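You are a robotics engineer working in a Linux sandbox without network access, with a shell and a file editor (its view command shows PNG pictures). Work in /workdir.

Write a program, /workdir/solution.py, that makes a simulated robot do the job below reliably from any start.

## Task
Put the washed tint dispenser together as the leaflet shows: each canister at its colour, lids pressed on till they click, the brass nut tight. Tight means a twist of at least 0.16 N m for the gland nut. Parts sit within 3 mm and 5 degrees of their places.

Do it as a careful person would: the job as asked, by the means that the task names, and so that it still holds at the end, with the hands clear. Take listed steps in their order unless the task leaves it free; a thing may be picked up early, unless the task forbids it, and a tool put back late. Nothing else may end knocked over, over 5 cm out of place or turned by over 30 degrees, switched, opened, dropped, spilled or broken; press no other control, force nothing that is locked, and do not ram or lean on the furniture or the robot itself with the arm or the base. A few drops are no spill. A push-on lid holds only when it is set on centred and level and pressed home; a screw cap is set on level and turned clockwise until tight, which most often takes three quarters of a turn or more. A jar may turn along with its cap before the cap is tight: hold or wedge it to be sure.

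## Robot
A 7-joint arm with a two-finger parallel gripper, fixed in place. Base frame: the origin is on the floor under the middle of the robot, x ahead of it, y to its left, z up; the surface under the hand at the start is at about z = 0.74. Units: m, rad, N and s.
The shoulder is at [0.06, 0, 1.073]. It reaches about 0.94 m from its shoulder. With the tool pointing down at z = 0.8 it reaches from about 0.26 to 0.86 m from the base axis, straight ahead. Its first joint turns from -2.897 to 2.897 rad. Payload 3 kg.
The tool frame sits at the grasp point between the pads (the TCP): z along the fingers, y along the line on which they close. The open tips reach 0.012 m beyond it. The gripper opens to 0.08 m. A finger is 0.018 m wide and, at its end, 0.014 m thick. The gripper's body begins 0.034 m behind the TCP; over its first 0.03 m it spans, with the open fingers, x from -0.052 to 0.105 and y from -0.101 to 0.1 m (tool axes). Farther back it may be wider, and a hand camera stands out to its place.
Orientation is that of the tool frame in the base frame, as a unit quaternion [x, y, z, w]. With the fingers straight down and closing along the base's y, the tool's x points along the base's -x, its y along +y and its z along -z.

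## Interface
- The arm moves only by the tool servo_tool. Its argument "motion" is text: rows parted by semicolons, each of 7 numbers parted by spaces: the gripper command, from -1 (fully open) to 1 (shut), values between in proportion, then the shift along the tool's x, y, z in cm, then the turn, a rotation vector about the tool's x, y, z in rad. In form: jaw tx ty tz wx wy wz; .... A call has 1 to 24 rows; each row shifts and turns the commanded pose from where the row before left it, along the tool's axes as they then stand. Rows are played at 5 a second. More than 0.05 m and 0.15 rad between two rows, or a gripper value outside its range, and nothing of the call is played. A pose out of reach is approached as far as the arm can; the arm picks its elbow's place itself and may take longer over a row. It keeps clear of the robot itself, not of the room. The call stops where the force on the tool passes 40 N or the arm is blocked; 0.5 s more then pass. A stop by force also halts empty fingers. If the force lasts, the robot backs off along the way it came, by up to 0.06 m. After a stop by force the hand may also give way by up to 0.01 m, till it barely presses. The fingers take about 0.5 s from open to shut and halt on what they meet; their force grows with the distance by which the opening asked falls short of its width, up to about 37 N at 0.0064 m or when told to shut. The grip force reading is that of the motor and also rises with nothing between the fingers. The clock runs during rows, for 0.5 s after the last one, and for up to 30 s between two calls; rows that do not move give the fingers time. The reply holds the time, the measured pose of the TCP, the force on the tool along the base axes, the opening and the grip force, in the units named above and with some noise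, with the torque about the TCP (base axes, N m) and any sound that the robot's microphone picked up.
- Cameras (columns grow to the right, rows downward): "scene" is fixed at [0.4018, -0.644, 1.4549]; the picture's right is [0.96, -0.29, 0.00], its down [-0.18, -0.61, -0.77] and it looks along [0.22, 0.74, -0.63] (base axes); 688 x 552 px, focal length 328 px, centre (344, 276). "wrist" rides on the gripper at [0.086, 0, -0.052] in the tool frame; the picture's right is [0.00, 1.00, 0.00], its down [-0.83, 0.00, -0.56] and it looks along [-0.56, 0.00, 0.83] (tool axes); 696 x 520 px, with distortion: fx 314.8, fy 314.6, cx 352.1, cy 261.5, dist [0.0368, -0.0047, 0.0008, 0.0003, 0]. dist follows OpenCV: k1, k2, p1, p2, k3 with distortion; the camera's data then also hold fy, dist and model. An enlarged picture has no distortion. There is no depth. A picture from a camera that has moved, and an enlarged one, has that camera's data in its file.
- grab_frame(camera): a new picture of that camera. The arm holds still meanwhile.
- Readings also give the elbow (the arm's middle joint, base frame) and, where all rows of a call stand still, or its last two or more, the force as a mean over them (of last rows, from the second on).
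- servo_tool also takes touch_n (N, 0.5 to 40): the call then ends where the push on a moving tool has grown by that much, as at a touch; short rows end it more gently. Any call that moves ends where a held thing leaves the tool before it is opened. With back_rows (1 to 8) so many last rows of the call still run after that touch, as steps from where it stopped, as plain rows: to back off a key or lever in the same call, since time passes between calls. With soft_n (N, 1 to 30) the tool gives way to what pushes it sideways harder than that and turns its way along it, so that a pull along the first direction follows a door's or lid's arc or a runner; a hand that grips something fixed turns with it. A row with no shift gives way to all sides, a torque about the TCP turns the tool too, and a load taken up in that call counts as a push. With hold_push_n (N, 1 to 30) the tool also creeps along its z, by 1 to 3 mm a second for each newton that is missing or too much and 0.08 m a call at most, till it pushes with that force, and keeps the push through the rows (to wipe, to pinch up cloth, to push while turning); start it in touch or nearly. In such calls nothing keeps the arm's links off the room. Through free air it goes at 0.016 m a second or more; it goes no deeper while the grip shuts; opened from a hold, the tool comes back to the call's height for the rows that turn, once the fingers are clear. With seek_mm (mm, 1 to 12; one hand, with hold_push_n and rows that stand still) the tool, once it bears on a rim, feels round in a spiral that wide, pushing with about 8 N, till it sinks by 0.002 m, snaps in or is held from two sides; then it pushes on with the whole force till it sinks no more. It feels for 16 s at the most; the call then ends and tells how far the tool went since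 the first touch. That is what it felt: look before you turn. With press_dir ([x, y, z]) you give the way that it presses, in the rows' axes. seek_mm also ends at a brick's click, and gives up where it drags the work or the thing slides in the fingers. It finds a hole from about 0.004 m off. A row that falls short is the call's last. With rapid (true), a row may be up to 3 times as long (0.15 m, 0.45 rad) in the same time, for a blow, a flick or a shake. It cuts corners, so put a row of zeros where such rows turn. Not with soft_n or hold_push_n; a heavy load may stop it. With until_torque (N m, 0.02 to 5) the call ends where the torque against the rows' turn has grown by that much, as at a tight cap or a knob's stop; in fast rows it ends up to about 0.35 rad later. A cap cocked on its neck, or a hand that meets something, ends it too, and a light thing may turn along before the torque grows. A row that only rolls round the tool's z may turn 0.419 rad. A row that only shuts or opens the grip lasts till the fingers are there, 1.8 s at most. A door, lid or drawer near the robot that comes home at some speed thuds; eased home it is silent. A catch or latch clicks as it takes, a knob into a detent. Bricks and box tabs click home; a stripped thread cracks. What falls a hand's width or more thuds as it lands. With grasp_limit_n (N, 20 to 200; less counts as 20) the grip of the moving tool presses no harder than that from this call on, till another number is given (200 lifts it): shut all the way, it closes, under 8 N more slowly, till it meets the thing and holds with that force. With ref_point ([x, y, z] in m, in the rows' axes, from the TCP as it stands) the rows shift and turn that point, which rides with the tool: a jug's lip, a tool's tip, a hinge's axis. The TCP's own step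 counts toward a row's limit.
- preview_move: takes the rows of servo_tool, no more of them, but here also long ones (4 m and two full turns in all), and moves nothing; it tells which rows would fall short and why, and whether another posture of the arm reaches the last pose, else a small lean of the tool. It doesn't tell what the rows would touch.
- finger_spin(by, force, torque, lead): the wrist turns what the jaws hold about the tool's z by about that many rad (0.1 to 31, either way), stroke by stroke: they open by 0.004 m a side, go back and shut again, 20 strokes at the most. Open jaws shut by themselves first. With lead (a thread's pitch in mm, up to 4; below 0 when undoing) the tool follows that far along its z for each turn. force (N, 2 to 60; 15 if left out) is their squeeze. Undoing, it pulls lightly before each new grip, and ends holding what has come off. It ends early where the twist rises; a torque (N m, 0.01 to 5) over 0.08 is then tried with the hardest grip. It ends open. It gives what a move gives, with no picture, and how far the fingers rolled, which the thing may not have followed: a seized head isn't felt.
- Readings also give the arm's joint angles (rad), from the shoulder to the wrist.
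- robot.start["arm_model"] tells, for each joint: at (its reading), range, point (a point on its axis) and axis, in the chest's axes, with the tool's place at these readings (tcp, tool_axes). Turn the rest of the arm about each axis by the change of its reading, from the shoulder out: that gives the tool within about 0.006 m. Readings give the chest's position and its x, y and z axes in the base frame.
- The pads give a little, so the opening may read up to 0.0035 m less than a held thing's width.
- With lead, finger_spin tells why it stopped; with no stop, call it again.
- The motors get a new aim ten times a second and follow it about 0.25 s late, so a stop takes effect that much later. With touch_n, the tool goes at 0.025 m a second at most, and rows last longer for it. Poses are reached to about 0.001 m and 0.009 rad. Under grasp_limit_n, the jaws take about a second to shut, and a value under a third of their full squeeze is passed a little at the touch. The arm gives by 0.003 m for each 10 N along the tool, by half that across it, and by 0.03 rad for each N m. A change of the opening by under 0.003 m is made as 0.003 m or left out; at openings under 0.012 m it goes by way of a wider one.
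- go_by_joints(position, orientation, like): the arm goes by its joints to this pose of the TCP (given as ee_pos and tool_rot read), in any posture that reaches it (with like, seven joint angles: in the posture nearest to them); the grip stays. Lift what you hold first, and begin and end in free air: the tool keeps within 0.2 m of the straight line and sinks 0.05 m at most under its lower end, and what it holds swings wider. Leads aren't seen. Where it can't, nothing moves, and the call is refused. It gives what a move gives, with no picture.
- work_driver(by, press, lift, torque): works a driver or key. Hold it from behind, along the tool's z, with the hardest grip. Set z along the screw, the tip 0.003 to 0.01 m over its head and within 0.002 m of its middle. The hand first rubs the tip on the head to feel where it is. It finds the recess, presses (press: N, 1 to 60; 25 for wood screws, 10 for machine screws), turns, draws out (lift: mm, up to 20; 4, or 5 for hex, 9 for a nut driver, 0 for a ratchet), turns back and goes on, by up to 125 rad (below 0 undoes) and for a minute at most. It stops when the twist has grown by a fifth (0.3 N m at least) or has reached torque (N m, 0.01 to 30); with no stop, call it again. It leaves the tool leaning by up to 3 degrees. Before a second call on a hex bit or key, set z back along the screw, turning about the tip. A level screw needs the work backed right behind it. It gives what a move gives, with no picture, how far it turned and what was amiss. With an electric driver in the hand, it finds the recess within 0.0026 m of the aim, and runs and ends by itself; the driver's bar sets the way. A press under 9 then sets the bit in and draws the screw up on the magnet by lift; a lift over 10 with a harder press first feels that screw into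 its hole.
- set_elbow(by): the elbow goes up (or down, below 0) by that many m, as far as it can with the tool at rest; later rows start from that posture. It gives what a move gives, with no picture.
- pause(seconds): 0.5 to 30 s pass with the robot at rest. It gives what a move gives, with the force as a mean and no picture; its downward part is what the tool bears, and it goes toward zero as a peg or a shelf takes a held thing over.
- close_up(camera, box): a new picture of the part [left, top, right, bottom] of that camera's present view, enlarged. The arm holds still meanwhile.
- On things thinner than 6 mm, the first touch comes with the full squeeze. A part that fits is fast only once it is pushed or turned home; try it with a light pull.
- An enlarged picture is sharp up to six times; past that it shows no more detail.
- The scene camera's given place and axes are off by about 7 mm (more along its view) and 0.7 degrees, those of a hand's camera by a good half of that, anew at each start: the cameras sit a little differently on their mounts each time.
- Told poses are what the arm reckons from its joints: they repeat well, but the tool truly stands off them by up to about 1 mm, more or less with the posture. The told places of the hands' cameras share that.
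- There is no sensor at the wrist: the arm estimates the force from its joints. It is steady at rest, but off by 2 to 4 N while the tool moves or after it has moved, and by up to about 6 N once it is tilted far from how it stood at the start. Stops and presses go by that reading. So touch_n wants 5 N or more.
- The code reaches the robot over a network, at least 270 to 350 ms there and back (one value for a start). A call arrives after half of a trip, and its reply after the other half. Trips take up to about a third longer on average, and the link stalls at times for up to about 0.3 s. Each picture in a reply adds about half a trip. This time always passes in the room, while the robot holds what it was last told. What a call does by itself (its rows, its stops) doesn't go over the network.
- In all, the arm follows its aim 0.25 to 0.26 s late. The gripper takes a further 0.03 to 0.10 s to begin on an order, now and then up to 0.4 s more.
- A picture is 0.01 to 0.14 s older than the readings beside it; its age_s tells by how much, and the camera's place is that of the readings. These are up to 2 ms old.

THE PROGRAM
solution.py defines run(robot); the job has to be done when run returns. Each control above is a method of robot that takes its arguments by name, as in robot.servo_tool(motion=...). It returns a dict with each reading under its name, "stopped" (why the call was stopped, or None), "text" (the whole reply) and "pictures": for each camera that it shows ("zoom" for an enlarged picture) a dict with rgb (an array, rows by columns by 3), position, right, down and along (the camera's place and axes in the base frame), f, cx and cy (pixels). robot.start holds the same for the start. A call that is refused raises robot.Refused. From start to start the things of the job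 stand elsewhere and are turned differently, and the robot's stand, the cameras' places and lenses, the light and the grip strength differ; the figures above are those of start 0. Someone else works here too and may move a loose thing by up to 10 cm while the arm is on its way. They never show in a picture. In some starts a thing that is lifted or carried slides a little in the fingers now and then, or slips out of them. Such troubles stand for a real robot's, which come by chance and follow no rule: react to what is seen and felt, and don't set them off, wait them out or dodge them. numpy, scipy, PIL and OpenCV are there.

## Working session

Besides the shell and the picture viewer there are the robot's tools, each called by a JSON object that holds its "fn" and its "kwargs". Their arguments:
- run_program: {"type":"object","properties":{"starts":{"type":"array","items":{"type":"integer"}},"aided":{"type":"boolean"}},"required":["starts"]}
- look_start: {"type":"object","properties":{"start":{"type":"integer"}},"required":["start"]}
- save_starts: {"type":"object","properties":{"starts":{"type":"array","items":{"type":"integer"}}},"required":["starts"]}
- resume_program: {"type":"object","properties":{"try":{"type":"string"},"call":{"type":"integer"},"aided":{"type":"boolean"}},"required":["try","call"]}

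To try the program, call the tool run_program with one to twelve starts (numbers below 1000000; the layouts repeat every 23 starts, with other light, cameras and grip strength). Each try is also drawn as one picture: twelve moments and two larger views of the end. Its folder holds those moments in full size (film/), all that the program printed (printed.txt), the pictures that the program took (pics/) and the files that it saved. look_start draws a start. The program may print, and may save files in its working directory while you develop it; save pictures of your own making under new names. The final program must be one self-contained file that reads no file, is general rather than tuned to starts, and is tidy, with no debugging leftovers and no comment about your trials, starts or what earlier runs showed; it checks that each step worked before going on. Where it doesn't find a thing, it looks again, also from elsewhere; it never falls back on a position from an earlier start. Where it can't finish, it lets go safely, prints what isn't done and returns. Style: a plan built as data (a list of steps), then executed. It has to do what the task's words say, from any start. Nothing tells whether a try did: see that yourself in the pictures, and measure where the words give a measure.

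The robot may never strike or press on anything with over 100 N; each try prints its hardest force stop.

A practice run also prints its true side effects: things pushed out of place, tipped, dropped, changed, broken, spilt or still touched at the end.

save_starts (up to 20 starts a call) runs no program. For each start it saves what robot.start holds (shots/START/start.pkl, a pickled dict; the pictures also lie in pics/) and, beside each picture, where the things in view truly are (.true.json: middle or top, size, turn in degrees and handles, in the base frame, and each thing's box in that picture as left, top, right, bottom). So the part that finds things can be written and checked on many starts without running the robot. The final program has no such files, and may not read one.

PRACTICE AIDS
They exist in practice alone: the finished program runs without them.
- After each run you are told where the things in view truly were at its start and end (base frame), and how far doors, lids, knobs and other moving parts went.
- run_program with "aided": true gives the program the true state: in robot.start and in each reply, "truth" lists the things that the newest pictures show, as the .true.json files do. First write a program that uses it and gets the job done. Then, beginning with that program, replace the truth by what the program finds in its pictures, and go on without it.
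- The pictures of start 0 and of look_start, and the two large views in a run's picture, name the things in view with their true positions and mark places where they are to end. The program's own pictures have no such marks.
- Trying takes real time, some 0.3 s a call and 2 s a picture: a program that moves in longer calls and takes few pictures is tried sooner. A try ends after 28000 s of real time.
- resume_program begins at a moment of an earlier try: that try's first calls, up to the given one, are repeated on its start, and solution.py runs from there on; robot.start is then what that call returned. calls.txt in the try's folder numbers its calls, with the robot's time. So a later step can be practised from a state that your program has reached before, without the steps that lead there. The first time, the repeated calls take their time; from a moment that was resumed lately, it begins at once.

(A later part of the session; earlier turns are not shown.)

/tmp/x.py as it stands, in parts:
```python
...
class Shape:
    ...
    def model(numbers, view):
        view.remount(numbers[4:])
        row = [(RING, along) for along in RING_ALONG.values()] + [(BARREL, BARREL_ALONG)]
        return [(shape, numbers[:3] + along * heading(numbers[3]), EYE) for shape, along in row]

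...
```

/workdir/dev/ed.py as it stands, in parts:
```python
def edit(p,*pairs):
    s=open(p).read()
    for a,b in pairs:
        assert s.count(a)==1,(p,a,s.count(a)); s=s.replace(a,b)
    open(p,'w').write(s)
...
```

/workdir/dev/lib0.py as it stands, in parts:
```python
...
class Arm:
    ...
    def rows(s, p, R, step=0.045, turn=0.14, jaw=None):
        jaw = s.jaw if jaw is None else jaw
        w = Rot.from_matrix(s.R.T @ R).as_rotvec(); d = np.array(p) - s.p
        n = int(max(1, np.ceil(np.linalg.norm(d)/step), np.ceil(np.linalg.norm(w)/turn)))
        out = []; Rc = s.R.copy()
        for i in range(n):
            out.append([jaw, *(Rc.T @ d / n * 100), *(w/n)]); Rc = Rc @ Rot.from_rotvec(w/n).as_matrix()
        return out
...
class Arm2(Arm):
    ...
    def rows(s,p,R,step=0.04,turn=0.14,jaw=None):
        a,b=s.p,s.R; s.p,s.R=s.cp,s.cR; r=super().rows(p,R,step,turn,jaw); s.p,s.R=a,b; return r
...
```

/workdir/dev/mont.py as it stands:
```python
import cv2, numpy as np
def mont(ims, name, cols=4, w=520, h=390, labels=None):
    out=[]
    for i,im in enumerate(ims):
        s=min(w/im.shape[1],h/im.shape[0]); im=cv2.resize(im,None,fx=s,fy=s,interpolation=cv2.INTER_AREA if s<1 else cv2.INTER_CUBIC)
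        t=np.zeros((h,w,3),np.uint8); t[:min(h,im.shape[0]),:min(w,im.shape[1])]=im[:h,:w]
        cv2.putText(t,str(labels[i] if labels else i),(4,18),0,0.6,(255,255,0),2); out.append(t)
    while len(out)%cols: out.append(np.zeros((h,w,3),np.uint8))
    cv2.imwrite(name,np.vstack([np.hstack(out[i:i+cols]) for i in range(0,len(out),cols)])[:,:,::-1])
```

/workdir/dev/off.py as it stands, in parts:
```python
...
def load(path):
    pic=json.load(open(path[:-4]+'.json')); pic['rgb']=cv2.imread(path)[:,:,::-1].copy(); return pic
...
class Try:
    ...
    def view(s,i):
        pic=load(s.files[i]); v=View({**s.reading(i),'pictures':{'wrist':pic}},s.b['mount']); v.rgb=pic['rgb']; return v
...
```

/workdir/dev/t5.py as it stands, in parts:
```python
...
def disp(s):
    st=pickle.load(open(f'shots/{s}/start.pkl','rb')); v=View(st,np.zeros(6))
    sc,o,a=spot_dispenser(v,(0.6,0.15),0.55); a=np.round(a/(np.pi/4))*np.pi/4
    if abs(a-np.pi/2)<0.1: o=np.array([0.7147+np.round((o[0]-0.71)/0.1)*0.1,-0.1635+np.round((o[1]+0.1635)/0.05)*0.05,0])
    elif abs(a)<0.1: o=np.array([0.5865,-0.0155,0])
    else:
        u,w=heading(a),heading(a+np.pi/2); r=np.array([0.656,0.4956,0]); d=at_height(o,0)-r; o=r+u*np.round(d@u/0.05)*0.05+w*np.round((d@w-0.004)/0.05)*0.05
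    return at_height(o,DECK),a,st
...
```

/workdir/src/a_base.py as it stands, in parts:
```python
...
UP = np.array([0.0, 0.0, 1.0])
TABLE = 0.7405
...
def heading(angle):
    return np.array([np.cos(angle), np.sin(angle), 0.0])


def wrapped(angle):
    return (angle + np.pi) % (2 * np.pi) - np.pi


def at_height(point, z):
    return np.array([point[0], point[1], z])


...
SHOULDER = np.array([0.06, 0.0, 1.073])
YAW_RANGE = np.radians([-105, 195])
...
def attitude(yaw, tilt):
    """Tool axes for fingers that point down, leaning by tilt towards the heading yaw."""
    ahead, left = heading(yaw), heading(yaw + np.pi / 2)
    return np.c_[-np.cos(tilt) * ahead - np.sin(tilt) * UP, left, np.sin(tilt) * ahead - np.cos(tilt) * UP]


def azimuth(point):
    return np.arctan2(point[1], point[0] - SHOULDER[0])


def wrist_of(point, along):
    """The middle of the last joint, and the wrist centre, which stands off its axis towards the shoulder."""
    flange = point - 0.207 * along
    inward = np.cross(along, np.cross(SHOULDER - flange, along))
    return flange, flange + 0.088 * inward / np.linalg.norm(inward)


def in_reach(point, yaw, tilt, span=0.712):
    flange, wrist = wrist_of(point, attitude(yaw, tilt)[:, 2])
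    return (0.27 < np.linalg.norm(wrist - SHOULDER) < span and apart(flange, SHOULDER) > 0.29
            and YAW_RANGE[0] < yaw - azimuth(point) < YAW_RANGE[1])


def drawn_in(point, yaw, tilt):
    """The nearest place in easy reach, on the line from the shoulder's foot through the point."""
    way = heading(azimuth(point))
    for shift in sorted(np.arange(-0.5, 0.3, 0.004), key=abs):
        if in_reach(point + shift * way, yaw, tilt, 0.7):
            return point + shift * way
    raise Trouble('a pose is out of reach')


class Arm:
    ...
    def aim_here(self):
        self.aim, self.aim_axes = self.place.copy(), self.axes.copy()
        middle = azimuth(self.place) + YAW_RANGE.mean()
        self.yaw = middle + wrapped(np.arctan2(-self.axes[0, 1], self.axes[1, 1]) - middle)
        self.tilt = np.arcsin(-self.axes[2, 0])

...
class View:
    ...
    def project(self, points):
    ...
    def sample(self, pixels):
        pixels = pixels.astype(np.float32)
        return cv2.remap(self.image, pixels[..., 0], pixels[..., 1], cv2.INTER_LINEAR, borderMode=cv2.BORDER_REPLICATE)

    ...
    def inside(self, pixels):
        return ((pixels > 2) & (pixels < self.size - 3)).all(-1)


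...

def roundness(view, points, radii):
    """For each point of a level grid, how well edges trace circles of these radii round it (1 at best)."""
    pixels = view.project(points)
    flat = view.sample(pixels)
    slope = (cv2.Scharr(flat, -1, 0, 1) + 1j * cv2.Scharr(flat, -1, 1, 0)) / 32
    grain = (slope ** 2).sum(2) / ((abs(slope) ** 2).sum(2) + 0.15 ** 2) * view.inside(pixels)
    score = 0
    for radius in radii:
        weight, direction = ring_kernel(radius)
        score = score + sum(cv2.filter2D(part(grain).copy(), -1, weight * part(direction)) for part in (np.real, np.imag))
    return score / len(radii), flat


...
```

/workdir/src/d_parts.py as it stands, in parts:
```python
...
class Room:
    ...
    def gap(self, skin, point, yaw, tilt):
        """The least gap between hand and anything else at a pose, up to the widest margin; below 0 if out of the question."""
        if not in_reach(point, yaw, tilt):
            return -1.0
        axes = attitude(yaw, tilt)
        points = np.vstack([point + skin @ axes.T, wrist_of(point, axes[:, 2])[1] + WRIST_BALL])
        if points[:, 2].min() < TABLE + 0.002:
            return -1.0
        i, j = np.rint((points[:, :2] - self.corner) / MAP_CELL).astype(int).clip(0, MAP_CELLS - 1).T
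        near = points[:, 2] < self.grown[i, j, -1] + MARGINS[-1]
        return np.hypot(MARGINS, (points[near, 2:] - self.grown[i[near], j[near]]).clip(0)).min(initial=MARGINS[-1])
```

{"fn": "run_program", "kwargs": {"starts": [1,3,10,14]}}

```text
start 1: the program ran to its end; ended at 608 s after 363 calls; force stops 0; side effects: none; picture: runs/033_start1/film.png
truly, at the start (base frame, m): red tint canister middle [0.551, 0.039, 0.777], turned -52.0 degrees; stirring paddle middle [0.588, -0.335, 0.794], turned -113.0 degrees; yellow tint canister middle [0.728, 0.082, 0.777], turned -104.0 degrees; stirring paddle middle [0.527, -0.257, 0.794], turned 62.0 degrees; blue tint canister middle [0.555, -0.062, 0.777], turned 73.0 degrees; stirring paddle middle [0.67, -0.43, 0.794], turned -175.0 degrees; pump plunger middle [0.757, -0.325, 0.801], turned -68.0 degrees; canister lid middle [0.48, 0.145, 0.746], turned -160.0 degrees; canister lid middle [0.45, -0.027, 0.746], turned 160.0 degrees; canister lid middle [0.442, -0.195, 0.746], turned -152.0 degrees; gland nut middle [0.601, -0.149, 0.747], turned 105.0 degrees
truly, at the end (base frame, m): red tint canister middle [0.646, 0.125, 0.765], turned -8.0 degrees; stirring paddle middle [0.617, -0.386, 0.753], turned 26.0 degrees; yellow tint canister middle [0.922, 0.155, 0.765], turned 171.0 degrees; stirring paddle middle [0.469, -0.237, 0.753], turned 155.0 degrees; blue tint canister middle [0.545, 0.014, 0.777], turned 72.0 degrees; stirring paddle middle [0.642, -0.285, 0.753], turned -159.0 degrees; pump plunger middle [0.713, -0.323, 0.796], turned -68.0 degrees; canister lid middle [0.48, 0.145, 0.746], turned -160.0 degrees; canister lid middle [0.493, -0.04, 0.746],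 turned 159.0 degrees; canister lid middle [0.646, -0.126, 0.746], turned -114.0 degrees; gland nut middle [0.587, -0.183, 0.747], turned 111.0 degrees; long post middle [0.72, 0.255, 0.811], turned -90.0 degrees; long post middle [0.66, 0.255, 0.811], turned -90.0 degrees; header sign middle [0.845, 0.315, 0.78], turned -90.0 degrees; short post middle [0.6, 0.255, 0.783], turned -90.0 degrees; post cap middle [0.73, 0.343, 0.749], turned 90.0 degrees

start 3: the program ran to its end; ended at 601 s after 354 calls; force stops 0; side effects: none; picture: runs/033_start3/film.png
truly, at the start (base frame, m): red tint canister middle [0.414, 0.617, 0.777], turned -34.0 degrees; stirring paddle middle [0.884, 0.361, 0.794], turned 88.0 degrees; yellow tint canister middle [0.521, 0.652, 0.777], turned -44.0 degrees; stirring paddle middle [0.649, 0.211, 0.794], turned -116.0 degrees; blue tint canister middle [0.478, 0.51, 0.777], turned -20.0 degrees; stirring paddle middle [0.54, 0.321, 0.794], turned -82.0 degrees; pump plunger middle [0.69, 0.307, 0.801], turned -32.0 degrees; canister lid middle [0.292, 0.433, 0.746], turned -133.0 degrees; canister lid middle [0.401, 0.309, 0.746], turned -124.0 degrees; canister lid middle [0.508, 0.406, 0.746], turned 107.0 degrees; gland nut middle [0.624, 0.437, 0.747], turned 123.0 degrees; plunger holder middle [0.69, 0.307, 0.755], turned -32.0 degrees
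truly, at the end (base frame, m): red tint canister middle [0.472, 0.593, 0.777], turned -68.0 degrees; yellow tint canister middle [0.46, 0.727, 0.765], turned 43.0 degrees; blue tint canister middle [0.524, 0.495, 0.777], turned -22.0 degrees; stirring paddle middle [0.605, 0.486, 0.789], turned -103.0 degrees; canister lid middle [0.406, 0.438, 0.746], turned -142.0 degrees; canister lid middle [0.516, 0.405, 0.755], turned -123.0 degrees; canister lid middle [0.483, 0.394, 0.746], turned 73.0 degrees; gland nut middle [0.624, 0.437, 0.747], turned 123.0 degrees; long post middle [0.4, 0.76, 0.811], turned -45.0 degrees; long post middle [0.357, 0.718, 0.811], turned -45.0 degrees; header sign middle [0.445, 0.891, 0.78], turned -45.0 degrees; short post middle [0.315, 0.675, 0.783], turned -45.0 degrees; post cap middle [0.344, 0.829, 0.749], turned 135.0 degrees; post cap middle [0.378, 0.863, 0.749], turned 135.0 degrees; post holder middle [0.336, 0.696, 0.75], turned -45.0 degrees; sign holder middle [0.445, 0.891, 0.748], turned -45.0 degrees
truly, parts that move: light switch rocker turns from -7 (shut) to 7 (open) degrees: 7 at the start, 7 to 7 on the way, 7 at the end

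start 10: the program ran to its end; ended at 618 s after 360 calls; force stops 0; side effects: none; picture: runs/033_start10/film.png
truly, at the start (base frame, m): red tint canister middle [0.305, 0.527, 0.777], turned -48.0 degrees; stirring paddle middle [0.434, 0.246, 0.794], turned 22.0 degrees; yellow tint canister middle [0.442, 0.657, 0.777], turned -134.0 degrees; stirring paddle middle [0.698, 0.273, 0.794], turned 145.0 degrees; blue tint canister middle [0.384, 0.591, 0.777], turned -124.0 degrees; stirring paddle middle [0.583, 0.261, 0.794], turned 154.0 degrees; pump plunger middle [0.753, 0.397, 0.801], turned -39.0 degrees; canister lid middle [0.316, 0.661, 0.746], turned -45.0 degrees; canister lid middle [0.253, 0.458, 0.746], turned -162.0 degrees; canister lid middle [0.424, 0.496, 0.746], turned -135.0 degrees; gland nut middle [0.501, 0.332, 0.747], turned 76.0 degrees; short post middle [0.166, 0.668, 0.783], turned -45.0 degrees; short post middle [0.209, 0.711, 0.783], turned -45.0 degrees; long post middle [0.251, 0.753, 0.811], turned -45.0 degrees; post holder middle [0.23, 0.732, 0.75], turned -45.0 degrees
truly, at the end (base frame, m):

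start 14: the program ran to its end; ended at 1310 s after 820 calls; force stops 0; side effects: none; picture: runs/033_start14/film.png
truly, at the start (base frame, m): red tint canister middle [0.734, 0.099, 0.777], turned -81.0 degrees; stirring paddle middle [0.502, 0.006, 0.794], turned 27.0 degrees; yellow tint canister middle [0.721, 0.013, 0.777], turned 16.0 degrees; stirring paddle middle [0.459, -0.419, 0.794], turned -9.0 degrees; blue tint canister middle [0.581, -0.014, 0.777], turned -69.0 degrees; stirring paddle middle [0.62, -0.441, 0.794], turned 176.0 degrees; pump plunger middle [0.615, -0.313, 0.801], turned -66.0 degrees; canister lid middle [0.616, 0.092, 0.746], turned 17.0 degrees; canister lid middle [0.469, -0.168, 0.746], turned -97.0 degrees; canister lid middle [0.551, -0.229, 0.746], turned 3.0 degrees; gland nut middle [0.438, -0.263, 0.747], turned -75.0 degrees
truly, at the end (base frame, m): red tint canister middle [0.712, 0.003, 0.852], turned -90.0 degrees; stirring paddle middle [0.645, -0.122, 0.753], turned 156.0 degrees; yellow tint canister middle [0.72, 0.014, 0.777], turned 16.0 degrees; stirring paddle middle [0.447, -0.446, 0.753], turned -53.0 degrees; blue tint canister middle [0.497, -0.023, 0.765], turned -15.0 degrees; stirring paddle middle [0.655, -0.334, 0.753], turned 86.0 degrees; pump plunger middle [0.614, -0.298, 0.8], turned -69.0 degrees; canister lid middle [0.616, 0.055, 0.746], turned 12.0 degrees; canister lid middle [0.575, -0.192, 0.757], turned -101.0 degrees; canister lid middle [0.59, -0.205, 0.746], turned 9.0 degrees; gland nut middle [0.447, -0.273, 0.747], turned -78.0 degrees; long post middle [0.72, 0.205, 0.811], turned -90.0 degrees; long post middle [0.66, 0.205, 0.811], turned -90.0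 degrees; header sign middle [0.845, 0.265, 0.78], turned -90.0 degrees; short post middle [0.6, 0.205, 0.783], turned -90.0 degrees; post cap middle [0.73, 0.293, 0.749], turned 90.0 degrees
```

```bash
cd /workdir && cat > /tmp/t.py <<'E'
import sys; sys.path.insert(0,'/workdir/dev')
from mont import mont
import glob,cv2,os
ims=[]
for s in (1,3,10,14):
    F=sorted(glob.glob(f'runs/033_start{s}/pics/*_wrist.png'),key=lambda f:int(os.path.basename(f).split('_')[0]))[-17:]
    ims+=[cv2.imread(F[i])[:,:,::-1] for i in (1,2,9)]
mont(ims,'/tmp/m.png',cols=3,w=600,h=450)
E
python /tmp/t.py; grep -h -E "TROUBLE|DROP" runs/033_start{3,10,14}/log.txt | cut -c1-120
```

```text
93 DROP red canister [554.1 566.0 977.9]
114 DROP yellow canister [620.7 538.4 975.1]
136 DROP blue canister [545.5 489.8 977.7]
157 DROP paddle [578.2 461.6 1007.3]
178 DROP paddle [651.0 282.4 1006.5]
202 DROP paddle [745.6 406.4 1016.8]
225 DROP lid [549.8 467.8 949.7]
247 DROP lid [556.1 422.8 951.2]
269 DROP lid [421.5 436.1 952.4]
291 DROP plunger [715.0 335.8 1011.7]
296 TROUBLE there is no room to take it
95 DROP red canister [414.7 559.2 976.8]
116 DROP yellow canister [518.6 569.6 977.7]
137 DROP blue canister [476.5 545.6 976.3]
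158 DROP paddle [452.2 337.9 1007.7]
179 DROP paddle [576.9 319.8 1007.3]
201 DROP paddle [627.7 426.2 1006.3]
224 DROP lid [450.4 525.6 951.2]
246 DROP lid [467.8 577.7 949.1]
259 TROUBLE the hand touched something near it
282 DROP plunger [674.9 408.1 1011.0]
304 DROP nut [523.7 345.3 950.2]
96 DROP red canister [714.9 -20.6 977.2]
396 TROUBLE it was not found
418 DROP blue canister [664.7 -151.0 975.9]
439 DROP paddle [659.2 -60.7 1007.4]
461 DROP paddle [638.9 -386.6 1007.1]
482 DROP paddle [538.9 -361.9 1005.8]
504 DROP lid [607.6 -181.0 950.4]
526 DROP lid [569.8 -165.0 951.0]
551 DROP lid [638.9 20.7 949.9]
738 TROUBLE it was not found
761 DROP nut [476.3 -268.2 949.1]
```

View /tmp/m.png

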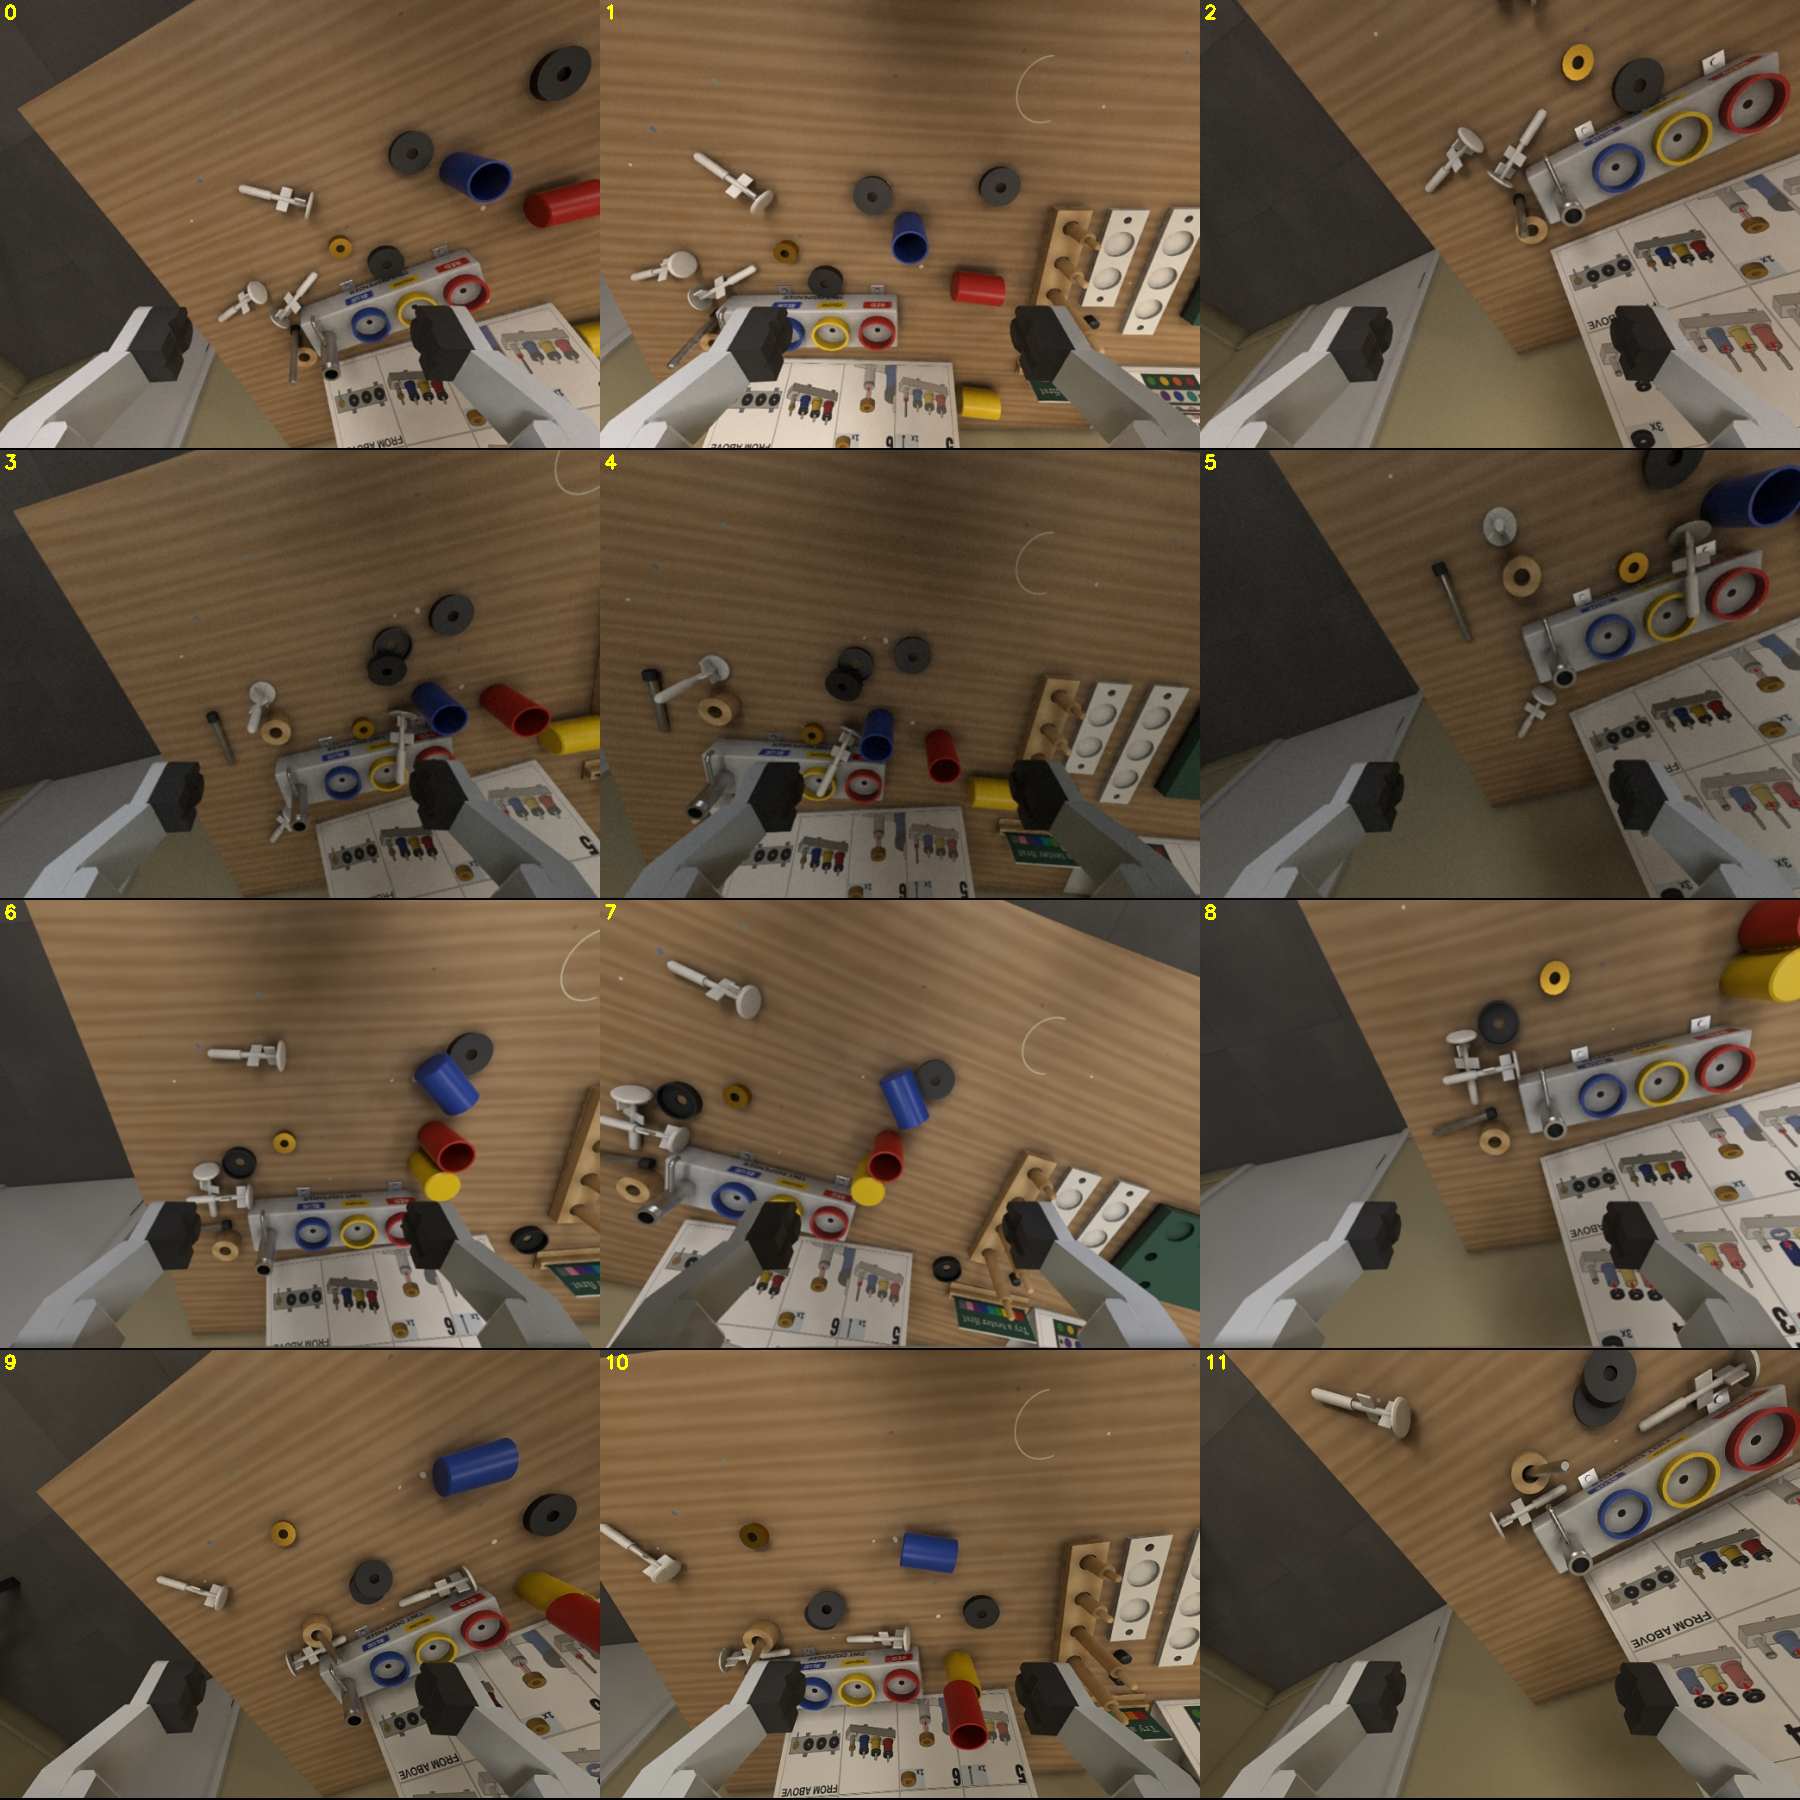

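```bash
cd /workdir && cat > dev/t18.py <<'E'
st=pickle.load(open('shots/0/start.pkl','rb')); model=st['arm_model']; print(np.round(model['range'],2))
lo,hi=np.array(model['range']).T
def fk(angles):
    place, axes = np.array(model['tcp']), Rotation.from_matrix(np.transpose(model['tool_axes']))
    for angle, point, axis in zip((angles - model['at'])[::-1], model['point'][::-1], model['axis'][::-1]):
        turn = Rotation.from_rotvec(angle * np.array(axis)); place, axes = point + turn.apply(place - point), turn * axes
    return place+st['chest position'],axes
def ik(p,yaw,tilt,seed):
    g=Rotation.from_matrix(attitude(yaw,tilt))
    def miss(a):
        q,A=fk(a); return np.r_[q-p,(A*g.inv()).as_rotvec(),a[2]]
    return least_squares(miss,seed,max_nfev=12)
for r in (0.42,0.6,0.78):
  for z in (0.76,1.0):
    p=np.array([r,0,z]); 
    for tilt in (-0.8,0.92,1.15):
        out=''
        for turn in np.radians(np.arange(-100,195,20)):
            a=np.array([0,0.4,0,2.0,0,1.3,-turn]) 
            if not in_reach(p,turn,tilt): out+='   .'; continue
            for f in (0.5,1): s=ik(p,turn,f*tilt,a); a=s.x
            m=np.minimum(a-lo,hi-a); out+='  ok' if m.min()>0.05 and s.cost<1e-6 else '  J%d'%(m.argmin()+1) if s.cost<1e-6 else '  ??'
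        print(r,z,'%5.2f'%tilt,out)
ims=[]
for s in range(23):
    o,a,st=disp(s); pic=st['pictures']['scene']; im=np.ascontiguousarray(pic['rgb']); A=np.c_[pic['right'],pic['down'],pic['along']]
    P=np.array([at_height(o+x*heading(a)+y*heading(a+np.pi/2),TABLE) for x,y in ((-0.2,0.12),(0.25,0.12),(0.25,0.42),(-0.2,0.42))]); L=(P-pic['position'])@A; u=L[:,:2]/L[:,2:]*pic['f']+[pic['cx'],pic['cy']]
    cv2.polylines(im,[np.int32(u)],True,(0,255,0),1); c=np.int32(u.mean(0)).clip([150,110],[538,442]); ims.append(im[c[1]-110:c[1]+110,c[0]-150:c[0]+150])
mont(ims,'/tmp/m.png',cols=6,w=270,h=198)
E
cat > dev/go.sh <<'E'
#!/bin/sh
cd /workdir; n=$1; shift
cat src/*.py dev/off.py > /tmp/x$n.py; sed '/^if __name__/,$d' dev/t5.py >> /tmp/x$n.py; cat dev/t$n.py >> /tmp/x$n.py; python /tmp/x$n.py "$@"
E
chmod +x dev/go.sh; dev/go.sh 18
```

```text
[[-2.86  2.86]
 [-1.73  1.73]
 [-2.86  2.86]
 [ 0.1   3.04]
 [-2.86  2.86]
 [-0.58  3.12]
 [-3.65  2.08]]
0.42 0.76 -0.80   ok  ok  ok  ok  ok  ok  ok  ok  ok  ok  ok  ok   .   .   .
0.42 0.76  0.92   J7  J7  J7   .   .   .   .   .  ok  ok  ok  ok  ok  ok  ok
0.42 0.76  1.15   J7  J7  J7   .   .   .   .   .  ok  ok  ok  ok  ok  ok  ok
0.42 1.0 -0.80   ok  ok  ok  ok  ok  ok  ok  ok  ok  ok  ok   .   .   .   .
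0.42 1.0  0.92   J7  J7   .   .   .   .   .   .   .  ok  ok  ok  ok  ok  ok
0.42 1.0  1.15   J7  J7   .   .   .   .   .   .   .  ok  ok  ok  ok  ok  ok
0.6 0.76 -0.80   ok  ok  ok  ok  ok  ok  ok  ok  ok  ok  ok  ok  ok  ok  J6
0.6 0.76  0.92   J7  J7  J7  J7  J6  J6  J6  ok  ok  ok  ok  ok  ok  ok  ok
0.6 0.76  1.15   J7  J7  J7  J7  J6  J6  J6  ok  ok  ok  ok  ok  ok  ok  ok
0.6 1.0 -0.80   ok  ok  ok  ok  ok  ok  ok  ok  ok  ok  ok  ok  ok  ok  ok
0.6 1.0  0.92   J7  J7  J7  J7  J7  J6  ok  ok  ok  ok  ok  ok  ok  ok  ok
0.6 1.0  1.15   J7  J7  J7  J7  J7  J6  ok  ok  ok  ok  ok  ok  ok  ok  ok
0.78 0.76 -0.80   ok  ok   .   .   .   .   .   .   .  ok  ok  ok  ok  ok  ok
0.78 0.76  0.92   J7  J7  J7  J7  J7  J6  ok  ok  ok  ok  ok   .   .   .   .
0.78 0.76  1.15    .  J7  J7  J7  J7  J6  ok  ok  ok  ok   .   .   .   .   .
0.78 1.0 -0.80   ok  ok   .   .   .   .   .   .   .  ok  ok  ok  ok  ok  ok
0.78 1.0  0.92   J7  ok  ok  ok  ok  ok  ok  ok  ok  ok  ok   .   .   .   .
0.78 1.0  1.15   J7  J7  J7  J7  J7  J6  ok  ok  ok  ok  ok   .   .   .   .
```

View /tmp/m.png

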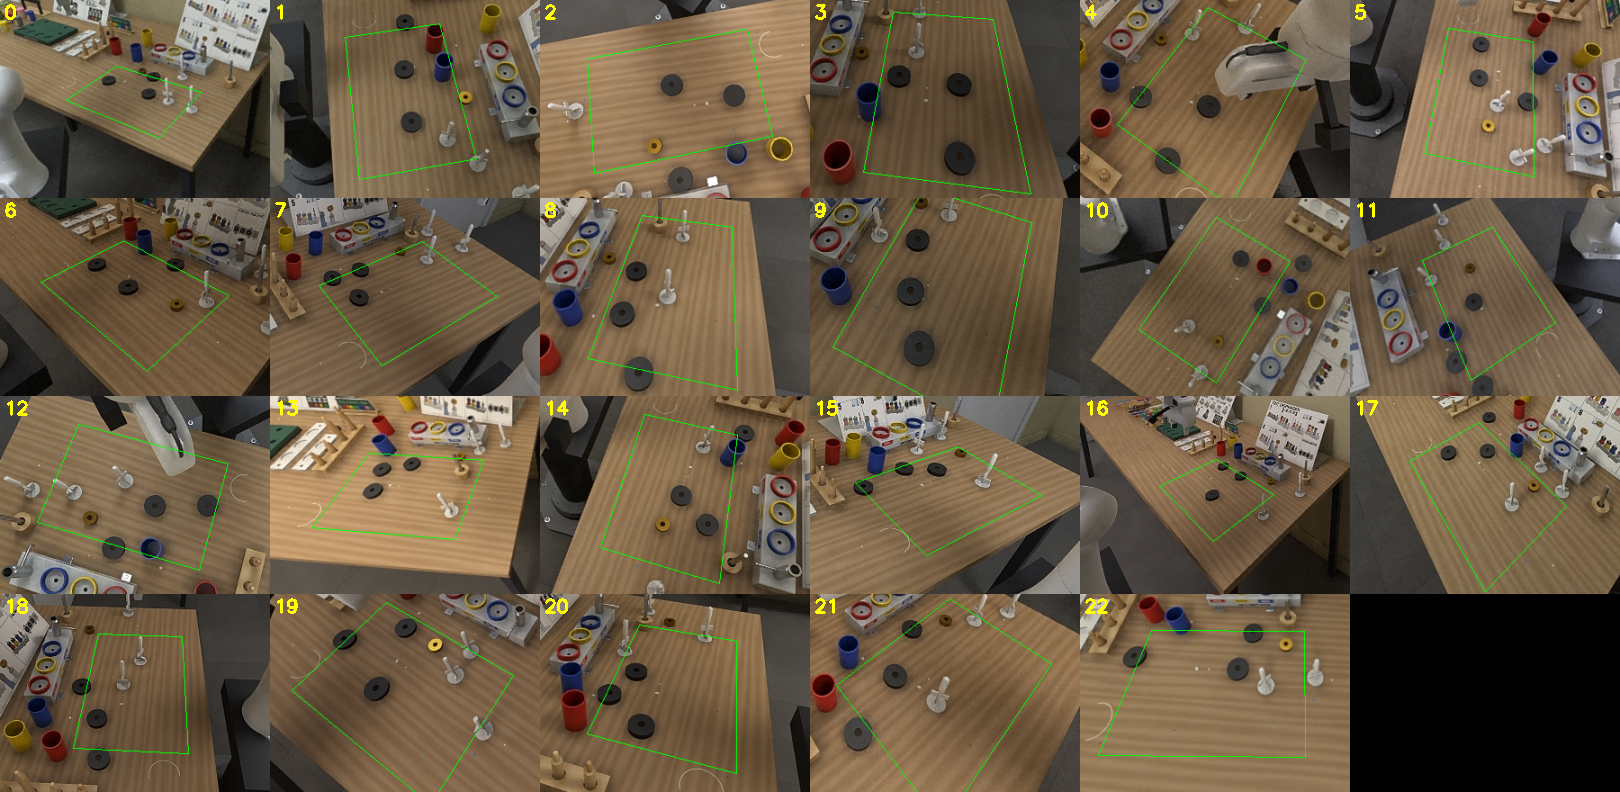

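```bash
cd /workdir && sed '/^for r in/,$d' dev/t18.py > dev/t19.py && cat >> dev/t19.py <<'E'
def bend(point,yaw,tilt):
    along=attitude(yaw,tilt)[:,2]; flange,wrist=wrist_of(point,along); d=np.linalg.norm(wrist-SHOULDER)
    fore=np.arccos((SHOULDER[2]-wrist[2])/d)-np.arccos(np.clip((0.393**2+d*d-0.326**2)/(2*0.393*d),-1,1))
    return fore-np.arctan2(along@heading(azimuth(flange)),-along[2])
rng=np.random.default_rng(0); rows=[]
while len(rows)<700:
    p=np.array([rng.uniform(0.35,0.95),0,rng.choice([0.76,0.83,0.95,1.03])]); turn=rng.uniform(*YAW_RANGE); tilt=rng.choice([-0.8,-0.8,-0.6,-0.4,0.3,0.5,0.8,0.92])
    if not in_reach(p,turn,tilt) or (bend(p,turn,tilt)>0.9 and rng.random()<0.7): continue
    a=np.array([0,0.4,0,2.0,0,1.3,-turn])
    for f in (0.4,0.7,1): s=ik(p,turn,f*tilt,a); a=s.x
    m=np.minimum(a-lo,hi-a); rows.append([bend(p,turn,tilt),p[0],p[2],turn,tilt,m.min(),m.argmin()+1,s.cost,*a[4:]])
R=np.array(rows); np.save('/tmp/ik.npy',R)
for b in np.arange(-0.9,1.5,0.15):
    S=R[(R[:,0]>b)&(R[:,0]<=b+0.15)]
    if len(S): print('%.2f n%d bad %d  minJ6 %.2f maxJ5 %.2f'%(b,len(S),((S[:,5]<0.03)|(S[:,7]>1e-6)).sum(),S[:,9].min(),abs(S[:,8]).max()))
print(np.round(R[(R[:,0]>0.1)&((R[:,5]<0.03)|(R[:,7]>1e-6))],2))
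E
dev/go.sh 19
```

```text
[[-2.86  2.86]
 [-1.73  1.73]
 [-2.86  2.86]
 [ 0.1   3.04]
 [-2.86  2.86]
 [-0.58  3.12]
 [-3.65  2.08]]
-0.90 n1 bad 1  minJ6 -1.03 maxJ5 0.31
-0.75 n8 bad 5  minJ6 -0.98 maxJ5 2.95
-0.60 n10 bad 5  minJ6 -0.79 maxJ5 2.68
-0.45 n18 bad 9  minJ6 -0.66 maxJ5 2.74
-0.30 n31 bad 11  minJ6 -0.50 maxJ5 2.69
-0.15 n40 bad 11  minJ6 -0.34 maxJ5 2.26
0.00 n46 bad 11  minJ6 -0.16 maxJ5 1.69
0.15 n44 bad 9  minJ6 -0.04 maxJ5 1.57
0.30 n65 bad 6  minJ6 0.13 maxJ5 1.42
0.45 n83 bad 14  minJ6 0.25 maxJ5 1.34
0.60 n90 bad 10  minJ6 0.39 maxJ5 1.25
0.75 n80 bad 12  minJ6 0.56 maxJ5 1.15
0.90 n31 bad 6  minJ6 0.70 maxJ5 1.08
1.05 n29 bad 5  minJ6 0.84 maxJ5 1.02
1.20 n33 bad 3  minJ6 1.02 maxJ5 0.99
1.35 n21 bad 1  minJ6 1.15 maxJ5 0.87
[[ 1.01  0.62  0.76 -1.62  0.92 -0.54  7.    0.   -1.01  1.13  2.61]
 [ 0.96  0.59  0.76 -1.61  0.92 -0.58  7.    0.   -1.03  1.1   2.65]
 [ 0.77  0.77  0.95 -1.17  0.92  0.02  7.    0.   -1.15  1.01  2.06]
 [ 0.11  0.61  0.83  3.28 -0.4  -0.64  7.    0.    1.15 -0.   -4.28]
 [ 0.63  0.6   0.76 -1.38  0.92 -0.57  7.    0.   -1.25  0.99  2.65]
 [ 0.38  0.94  0.76  0.39  0.8  -0.06  2.    0.    0.61  0.52 -0.83]
 [ 0.74  0.75  0.83 -1.26  0.8  -0.1   7.    0.   -1.09  0.93  2.18]
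 [ 0.63  0.61  0.76 -1.41  0.8  -0.5   7.    0.   -1.18  0.89  2.58]
 [ 0.79  0.45  0.76 -1.71  0.8  -0.78  7.    0.   -1.    0.91  2.86]
 [ 0.28  0.95  0.95 -0.31  0.92 -0.36  4.    0.   -0.41  0.75  0.53]
 [ 0.92  0.9   0.83  2.46 -0.4  -0.17  4.    0.   -0.28  1.2  -2.34]
 [ 0.13  0.4   0.76 -1.19  0.8  -0.94  7.    0.   -1.61  0.79  3.01]
 [ 1.56  0.57  1.03 -1.82  0.8  -0.26  7.    0.   -0.69  1.45  2.33]
 [ 0.29  0.5   0.95 -0.9   0.8  -0.15  7.    0.   -1.4   0.68  2.22]
 [ 0.8   0.94  1.03  0.69  0.8  -0.18  4.    0.    0.59  1.14 -0.88]
 [ 0.88  0.5   0.76 -1.63  0.92 -0.73  7.    0.   -1.05  1.05  2.81]
 [ 0.85  0.69  0.76 -1.46  0.8  -0.33  7.    0.   -1.03  0.99  2.41]
 [ 0.59  0.55  0.76 -1.38  0.92 -0.66  7.    0.   -1.28  0.98  2.74]
 [ 0.89  0.42  0.76 -1.72  0.92 -0.86  7.    0.   -1.    1.02  2.94]
 [ 0.75  0.84  0.76 -1.18  0.92 -0.01  7.    0.   -1.17  0.99  2.09]
 [ 1.32  0.8   0.76 -1.55  0.92 -0.13  7.    0.   -0.95  1.3   2.21]
 [ 0.89  0.54  0.83 -1.52  0.92 -0.56  7.    0.   -1.08  1.08  2.63]
 [ 1.14  0.6   1.03 -1.39  0.92 -0.12  7.    0.   -1.    1.23  2.2 ]
 [ 0.14  0.68  0.76  3.38 -0.4  -0.71  7.    0.    1.11  0.05 -4.36]
 [ 0.52  0.48  0.76 -1.44  0.8  -0.74  7.    0.   -1.26  0.85  2.82]
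 [ 0.25  0.58  0.83 -1.1   0.92 -0.52  7.    0.   -1.49  0.88  2.59]
 [ 0.67  0.57  1.03 -1.09  0.92 -0.05  7.    0.   -1.2   0.97  2.12]
 [ 0.53  0.78  0.76 -1.12  0.8  -0.11  7.    0.   -1.22  0.81  2.19]
 [ 0.68  0.46  0.83 -1.4   0.92 -0.67  7.    0.   -1.21  1.    2.75]
 [ 0.17  0.45  0.83 -1.08  0.92 -0.72  7.    0.   -1.57  0.89  2.8 ]
 [ 1.35  0.57  0.95 -1.68  0.92 -0.36  7.    0.   -0.86  1.33  2.44]
 [ 0.1   0.46  0.76 -1.14  0.5  -0.62  7.    0.   -1.57  0.46  2.69]
 [ 0.92  0.63  0.83 -1.53  0.8  -0.37  7.    0.   -0.98  1.02  2.45]
 [ 1.37  0.71  0.83 -1.71  0.92 -0.32  7.    0.   -0.87  1.33  2.4 ]
 [ 0.46  0.63  0.95 -1.06  0.92 -0.18  7.    0.   -1.33  0.89  2.25]
 [ 0.66  0.54  0.83 -1.37  0.92 -0.57  7.    0.   -1.23  1.    2.64]
 [ 0.66  0.91  0.76  2.25 -0.8  -0.06  2.    0.   -0.83  0.95 -1.76]
 [ 0.76  0.43  0.76 -1.7   0.8  -0.82  7.    0.   -1.02  0.89  2.89]
 [ 0.2   0.82  0.83  3.22 -0.6  -0.08  7.    0.    0.57  0.03 -3.73]
 [ 0.79  0.63  0.83 -1.58  0.3   0.03  7.    0.   -0.51  0.65  2.05]
 [ 1.72  0.68  1.03 -1.77  0.92 -0.15  7.    0.   -0.8   1.58  2.23]
 [ 0.75  0.9   0.95  0.05  0.5  -0.4   4.    0.    0.03  1.23 -0.06]
 [ 0.33  0.54  1.03  3.4  -0.6  -0.32  7.    0.    0.68  0.17 -3.97]
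 [ 0.76  0.42  0.83 -1.46  0.92 -0.72  7.    0.   -1.15  1.02  2.8 ]
 [ 0.28  0.55  0.76 -1.19  0.5  -0.38  7.    0.   -1.3   0.49  2.46]
 [ 0.62  0.69  0.83 -1.26  0.92 -0.32  7.    0.   -1.25  0.98  2.39]
 [ 1.06  0.49  1.03 -1.34  0.8  -0.07  7.    0.   -0.92  1.12  2.15]
 [ 1.17  0.62  0.83 -1.76  0.8  -0.43  7.    0.   -0.82  1.15  2.51]
 [ 0.69  0.55  1.03 -1.1   0.92 -0.06  7.    0.   -1.19  0.99  2.13]
 [ 0.58  0.64  0.95 -1.1   0.8  -0.06  7.    0.   -1.17  0.83  2.13]
 [ 0.4   0.46  0.83 -1.28  0.5  -0.34  7.    0.   -1.16  0.53  2.42]
 [ 1.14  0.66  1.03 -1.39  0.8   0.02  7.    0.   -0.9   1.16  2.06]
 [ 0.16  0.93  0.76 -0.37  0.92 -0.17  2.    0.   -0.73  0.45  0.92]
 [ 0.4   0.55  0.95 -0.99  0.8  -0.13  7.    0.   -1.31  0.74  2.21]
 [ 0.49  0.67  0.76 -1.24  0.8  -0.38  7.    0.   -1.27  0.83  2.45]
 [ 0.36  0.4   0.76 -1.36  0.8  -0.9   7.    0.   -1.4   0.81  2.98]
 [ 0.2   0.38  0.76 -1.19  0.92 -1.    7.    0.   -1.57  0.92  3.08]
 [ 0.5   0.41  0.76 -1.47  0.8  -0.86  7.    0.   -1.27  0.83  2.94]
 [ 1.11  0.67  1.03 -1.36  0.92 -0.04  7.    0.   -1.02  1.21  2.12]
 [ 0.51  0.93  0.95  2.62 -0.8  -0.38  4.    0.   -0.49  1.01 -2.42]
 [ 1.33  0.41  1.03 -1.46  0.92 -0.24  7.    0.   -0.89  1.35  2.32]
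 [ 0.89  0.94  1.03  2.4  -0.8  -0.04  4.    0.   -0.63  1.12 -2.18]
 [ 0.28  0.54  1.03 -0.81  0.92  0.02  7.    0.   -1.41  0.72  2.06]
 [ 0.59  0.42  0.83 -1.74  0.3  -0.32  7.    0.   -0.68  0.48  2.4 ]
 [ 0.58  0.44  0.76 -1.44  0.92 -0.86  7.    0.   -1.28  0.96  2.93]
 [ 0.36  0.67  1.03  3.3  -0.6   0.    7.    0.    0.41  0.17 -3.65]
 [ 0.9   0.61  0.95 -1.36  0.8  -0.17  7.    0.   -1.    1.02  2.24]
 [ 0.58  0.76  0.83 -1.13  0.8  -0.08  7.    0.   -1.18  0.83  2.15]
 [ 0.49  0.92  0.83 -0.68  0.8  -0.25  4.    0.   -0.67  0.93  1.03]
 [ 0.52  0.58  0.83 -1.25  0.5  -0.13  7.    0.   -1.01  0.58  2.21]
 [ 0.57  0.55  0.76 -1.53  0.5  -0.41  7.    0.   -0.97  0.62  2.49]
 [ 0.92  0.65  0.76 -1.53  0.92 -0.48  7.    0.   -1.08  1.1   2.56]]
```

```bash
cd /workdir && cp -r src /tmp/src_032 && cp -r src dev/src_032 && python - <<'E'
from dev.ed import *
edit('src/a_base.py',
('''def drawn_in(point''','''def wrist_allows(point, yaw, tilt):
    """Whether the wrist stays bent the usual way and its last joint in range, with the elbow up."""
    _, left, along = attitude(yaw, tilt).T
    flange, wrist = wrist_of(point, along)
    span, out = np.linalg.norm(wrist - SHOULDER), heading(azimuth(flange))
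    slant = np.arccos((SHOULDER - wrist)[2] / span) - np.arccos((0.393 ** 2 + span ** 2 - 0.326 ** 2) / (2 * 0.393 * span)) - 0.21
    hinge = np.cross(np.sin(slant) * out - np.cos(slant) * UP, along)
    turn = yaw - azimuth(point)
    roll = turn + wrapped(np.arctan2(np.cross(left, hinge) @ along, left @ hinge) - turn)
    return slant > np.arctan2(along @ out, -along[2]) - 0.1 and YAW_RANGE[0] < roll < YAW_RANGE[1]


def yaw_at(point, way):
    """A heading as a yaw, counted round the way that the wrist can turn at a point."""
    middle = azimuth(point) + YAW_RANGE.mean()
    return middle + wrapped(way - middle)


def drawn_in(point'''),
('''        middle = azimuth(self.place) + YAW_RANGE.mean()
        self.yaw = middle + wrapped(np.arctan2(-self.axes[0, 1], self.axes[1, 1]) - middle)
''','''        self.yaw = yaw_at(self.place, np.arctan2(-self.axes[0, 1], self.axes[1, 1]))
'''),
('''def roundness(view, points, radii):
    """For each point of a level grid, how well edges trace circles of these radii round it (1 at best)."""
    pixels = view.project(points)
    flat = view.sample(pixels)
    slope = (cv2.Scharr(flat, -1, 0, 1) + 1j * cv2.Scharr(flat, -1, 1, 0)) / 32
    grain = (slope ** 2).sum(2) / ((abs(slope) ** 2).sum(2) + 0.15 ** 2) * view.inside(pixels)
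    score = 0
''','''def edge_grain(view, points):
    """The edges on a level grid, as complex numbers with twice the angle of their normals; and the colours there."""
    pixels = view.project(points)
    flat = view.sample(pixels)
    slope = (cv2.Scharr(flat, -1, 0, 1) + 1j * cv2.Scharr(flat, -1, 1, 0)) / 32
    return (slope ** 2).sum(2) / ((abs(slope) ** 2).sum(2) + 0.15 ** 2) * view.inside(pixels), flat


def roundness(view, points, radii):
    """For each point of a level grid, how well edges trace circles of these radii round it (1 at best)."""
    grain, flat = edge_grain(view, points)
    score = 0
'''))
edit('src/d_parts.py',("        if not in_reach(point, yaw, tilt):","        if not (in_reach(point, yaw, tilt) and wrist_allows(point, yaw, tilt)):"))
E
cat > dev/t20.py <<'E'
R=np.load('/tmp/ik.npy'); ok=np.array([wrist_allows(np.array([r[1],0,r[2]]),r[3],r[4]) for r in R]); bad=(R[:,5]<0.03)|(R[:,7]>1e-6)
print('allowed&bad',(ok&bad).sum(),'allowed&good',(ok&~bad).sum(),'refused&good',(~ok&~bad).sum(),'refused&bad',(~ok&bad).sum()); print(np.round(R[ok&bad],2))
E
dev/go.sh 20; cat dev/src_032/*.py dev/off.py dev/t5.py > /tmp/a.py; cat src/*.py dev/off.py dev/t5.py > /tmp/b.py; python /tmp/a.py > /tmp/a.txt & python /tmp/b.py > /tmp/b.txt; wait; paste -d'\n' /tmp/a.txt /tmp/b.txt | sed 's/ [0-9]*s / /' | uniq | cut -c1-200
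```

```text
allowed&bad 9 allowed&good 457 refused&good 121 refused&bad 113
[[ 0.38  0.94  0.76  0.39  0.8  -0.06  2.    0.    0.61  0.52 -0.83]
 [ 0.28  0.95  0.95 -0.31  0.92 -0.36  4.    0.   -0.41  0.75  0.53]
 [ 0.92  0.9   0.83  2.46 -0.4  -0.17  4.    0.   -0.28  1.2  -2.34]
 [ 0.8   0.94  1.03  0.69  0.8  -0.18  4.    0.    0.59  1.14 -0.88]
 [ 0.66  0.91  0.76  2.25 -0.8  -0.06  2.    0.   -0.83  0.95 -1.76]
 [ 0.75  0.9   0.95  0.05  0.5  -0.4   4.    0.    0.03  1.23 -0.06]
 [ 0.51  0.93  0.95  2.62 -0.8  -0.38  4.    0.   -0.49  1.01 -2.42]
 [ 0.89  0.94  1.03  2.4  -0.8  -0.04  4.    0.   -0.63  1.12 -2.18]
 [ 0.49  0.92  0.83 -0.68  0.8  -0.25  4.    0.   -0.67  0.93  1.03]]
0 11 
1 11 
2 11 paddle 0.13 t-0.2 out17; lid 0.25 t0.5 out0
2 11 paddle 0.13 t-0.2 out17; lid 0.26 t0.4 out0
3 11 paddle 0.28 t-0.7 out0; nut 0.28 t0.5 out0; SWING t0.1 -0.2..-1.3
4 11 
5 11 SWING t0.2 -0.1..-1.0
6 11 
7 11 
8 11 SWING t0.3 -0.2..-0.8
9 11 SWING t0.1 -0.2..-1.3
10 11 
11 11 
12 11 
13 11 paddle 0.06 t-0.1 out10
14 11 
15 11 paddle 0.15 t0.1 out23
16 11 nut 0.31 t-0.7 out20
16 11 nut inf t0.0 out20
17 11 
18 11 
19 11 
20 11 
21 11 
22 11 
```

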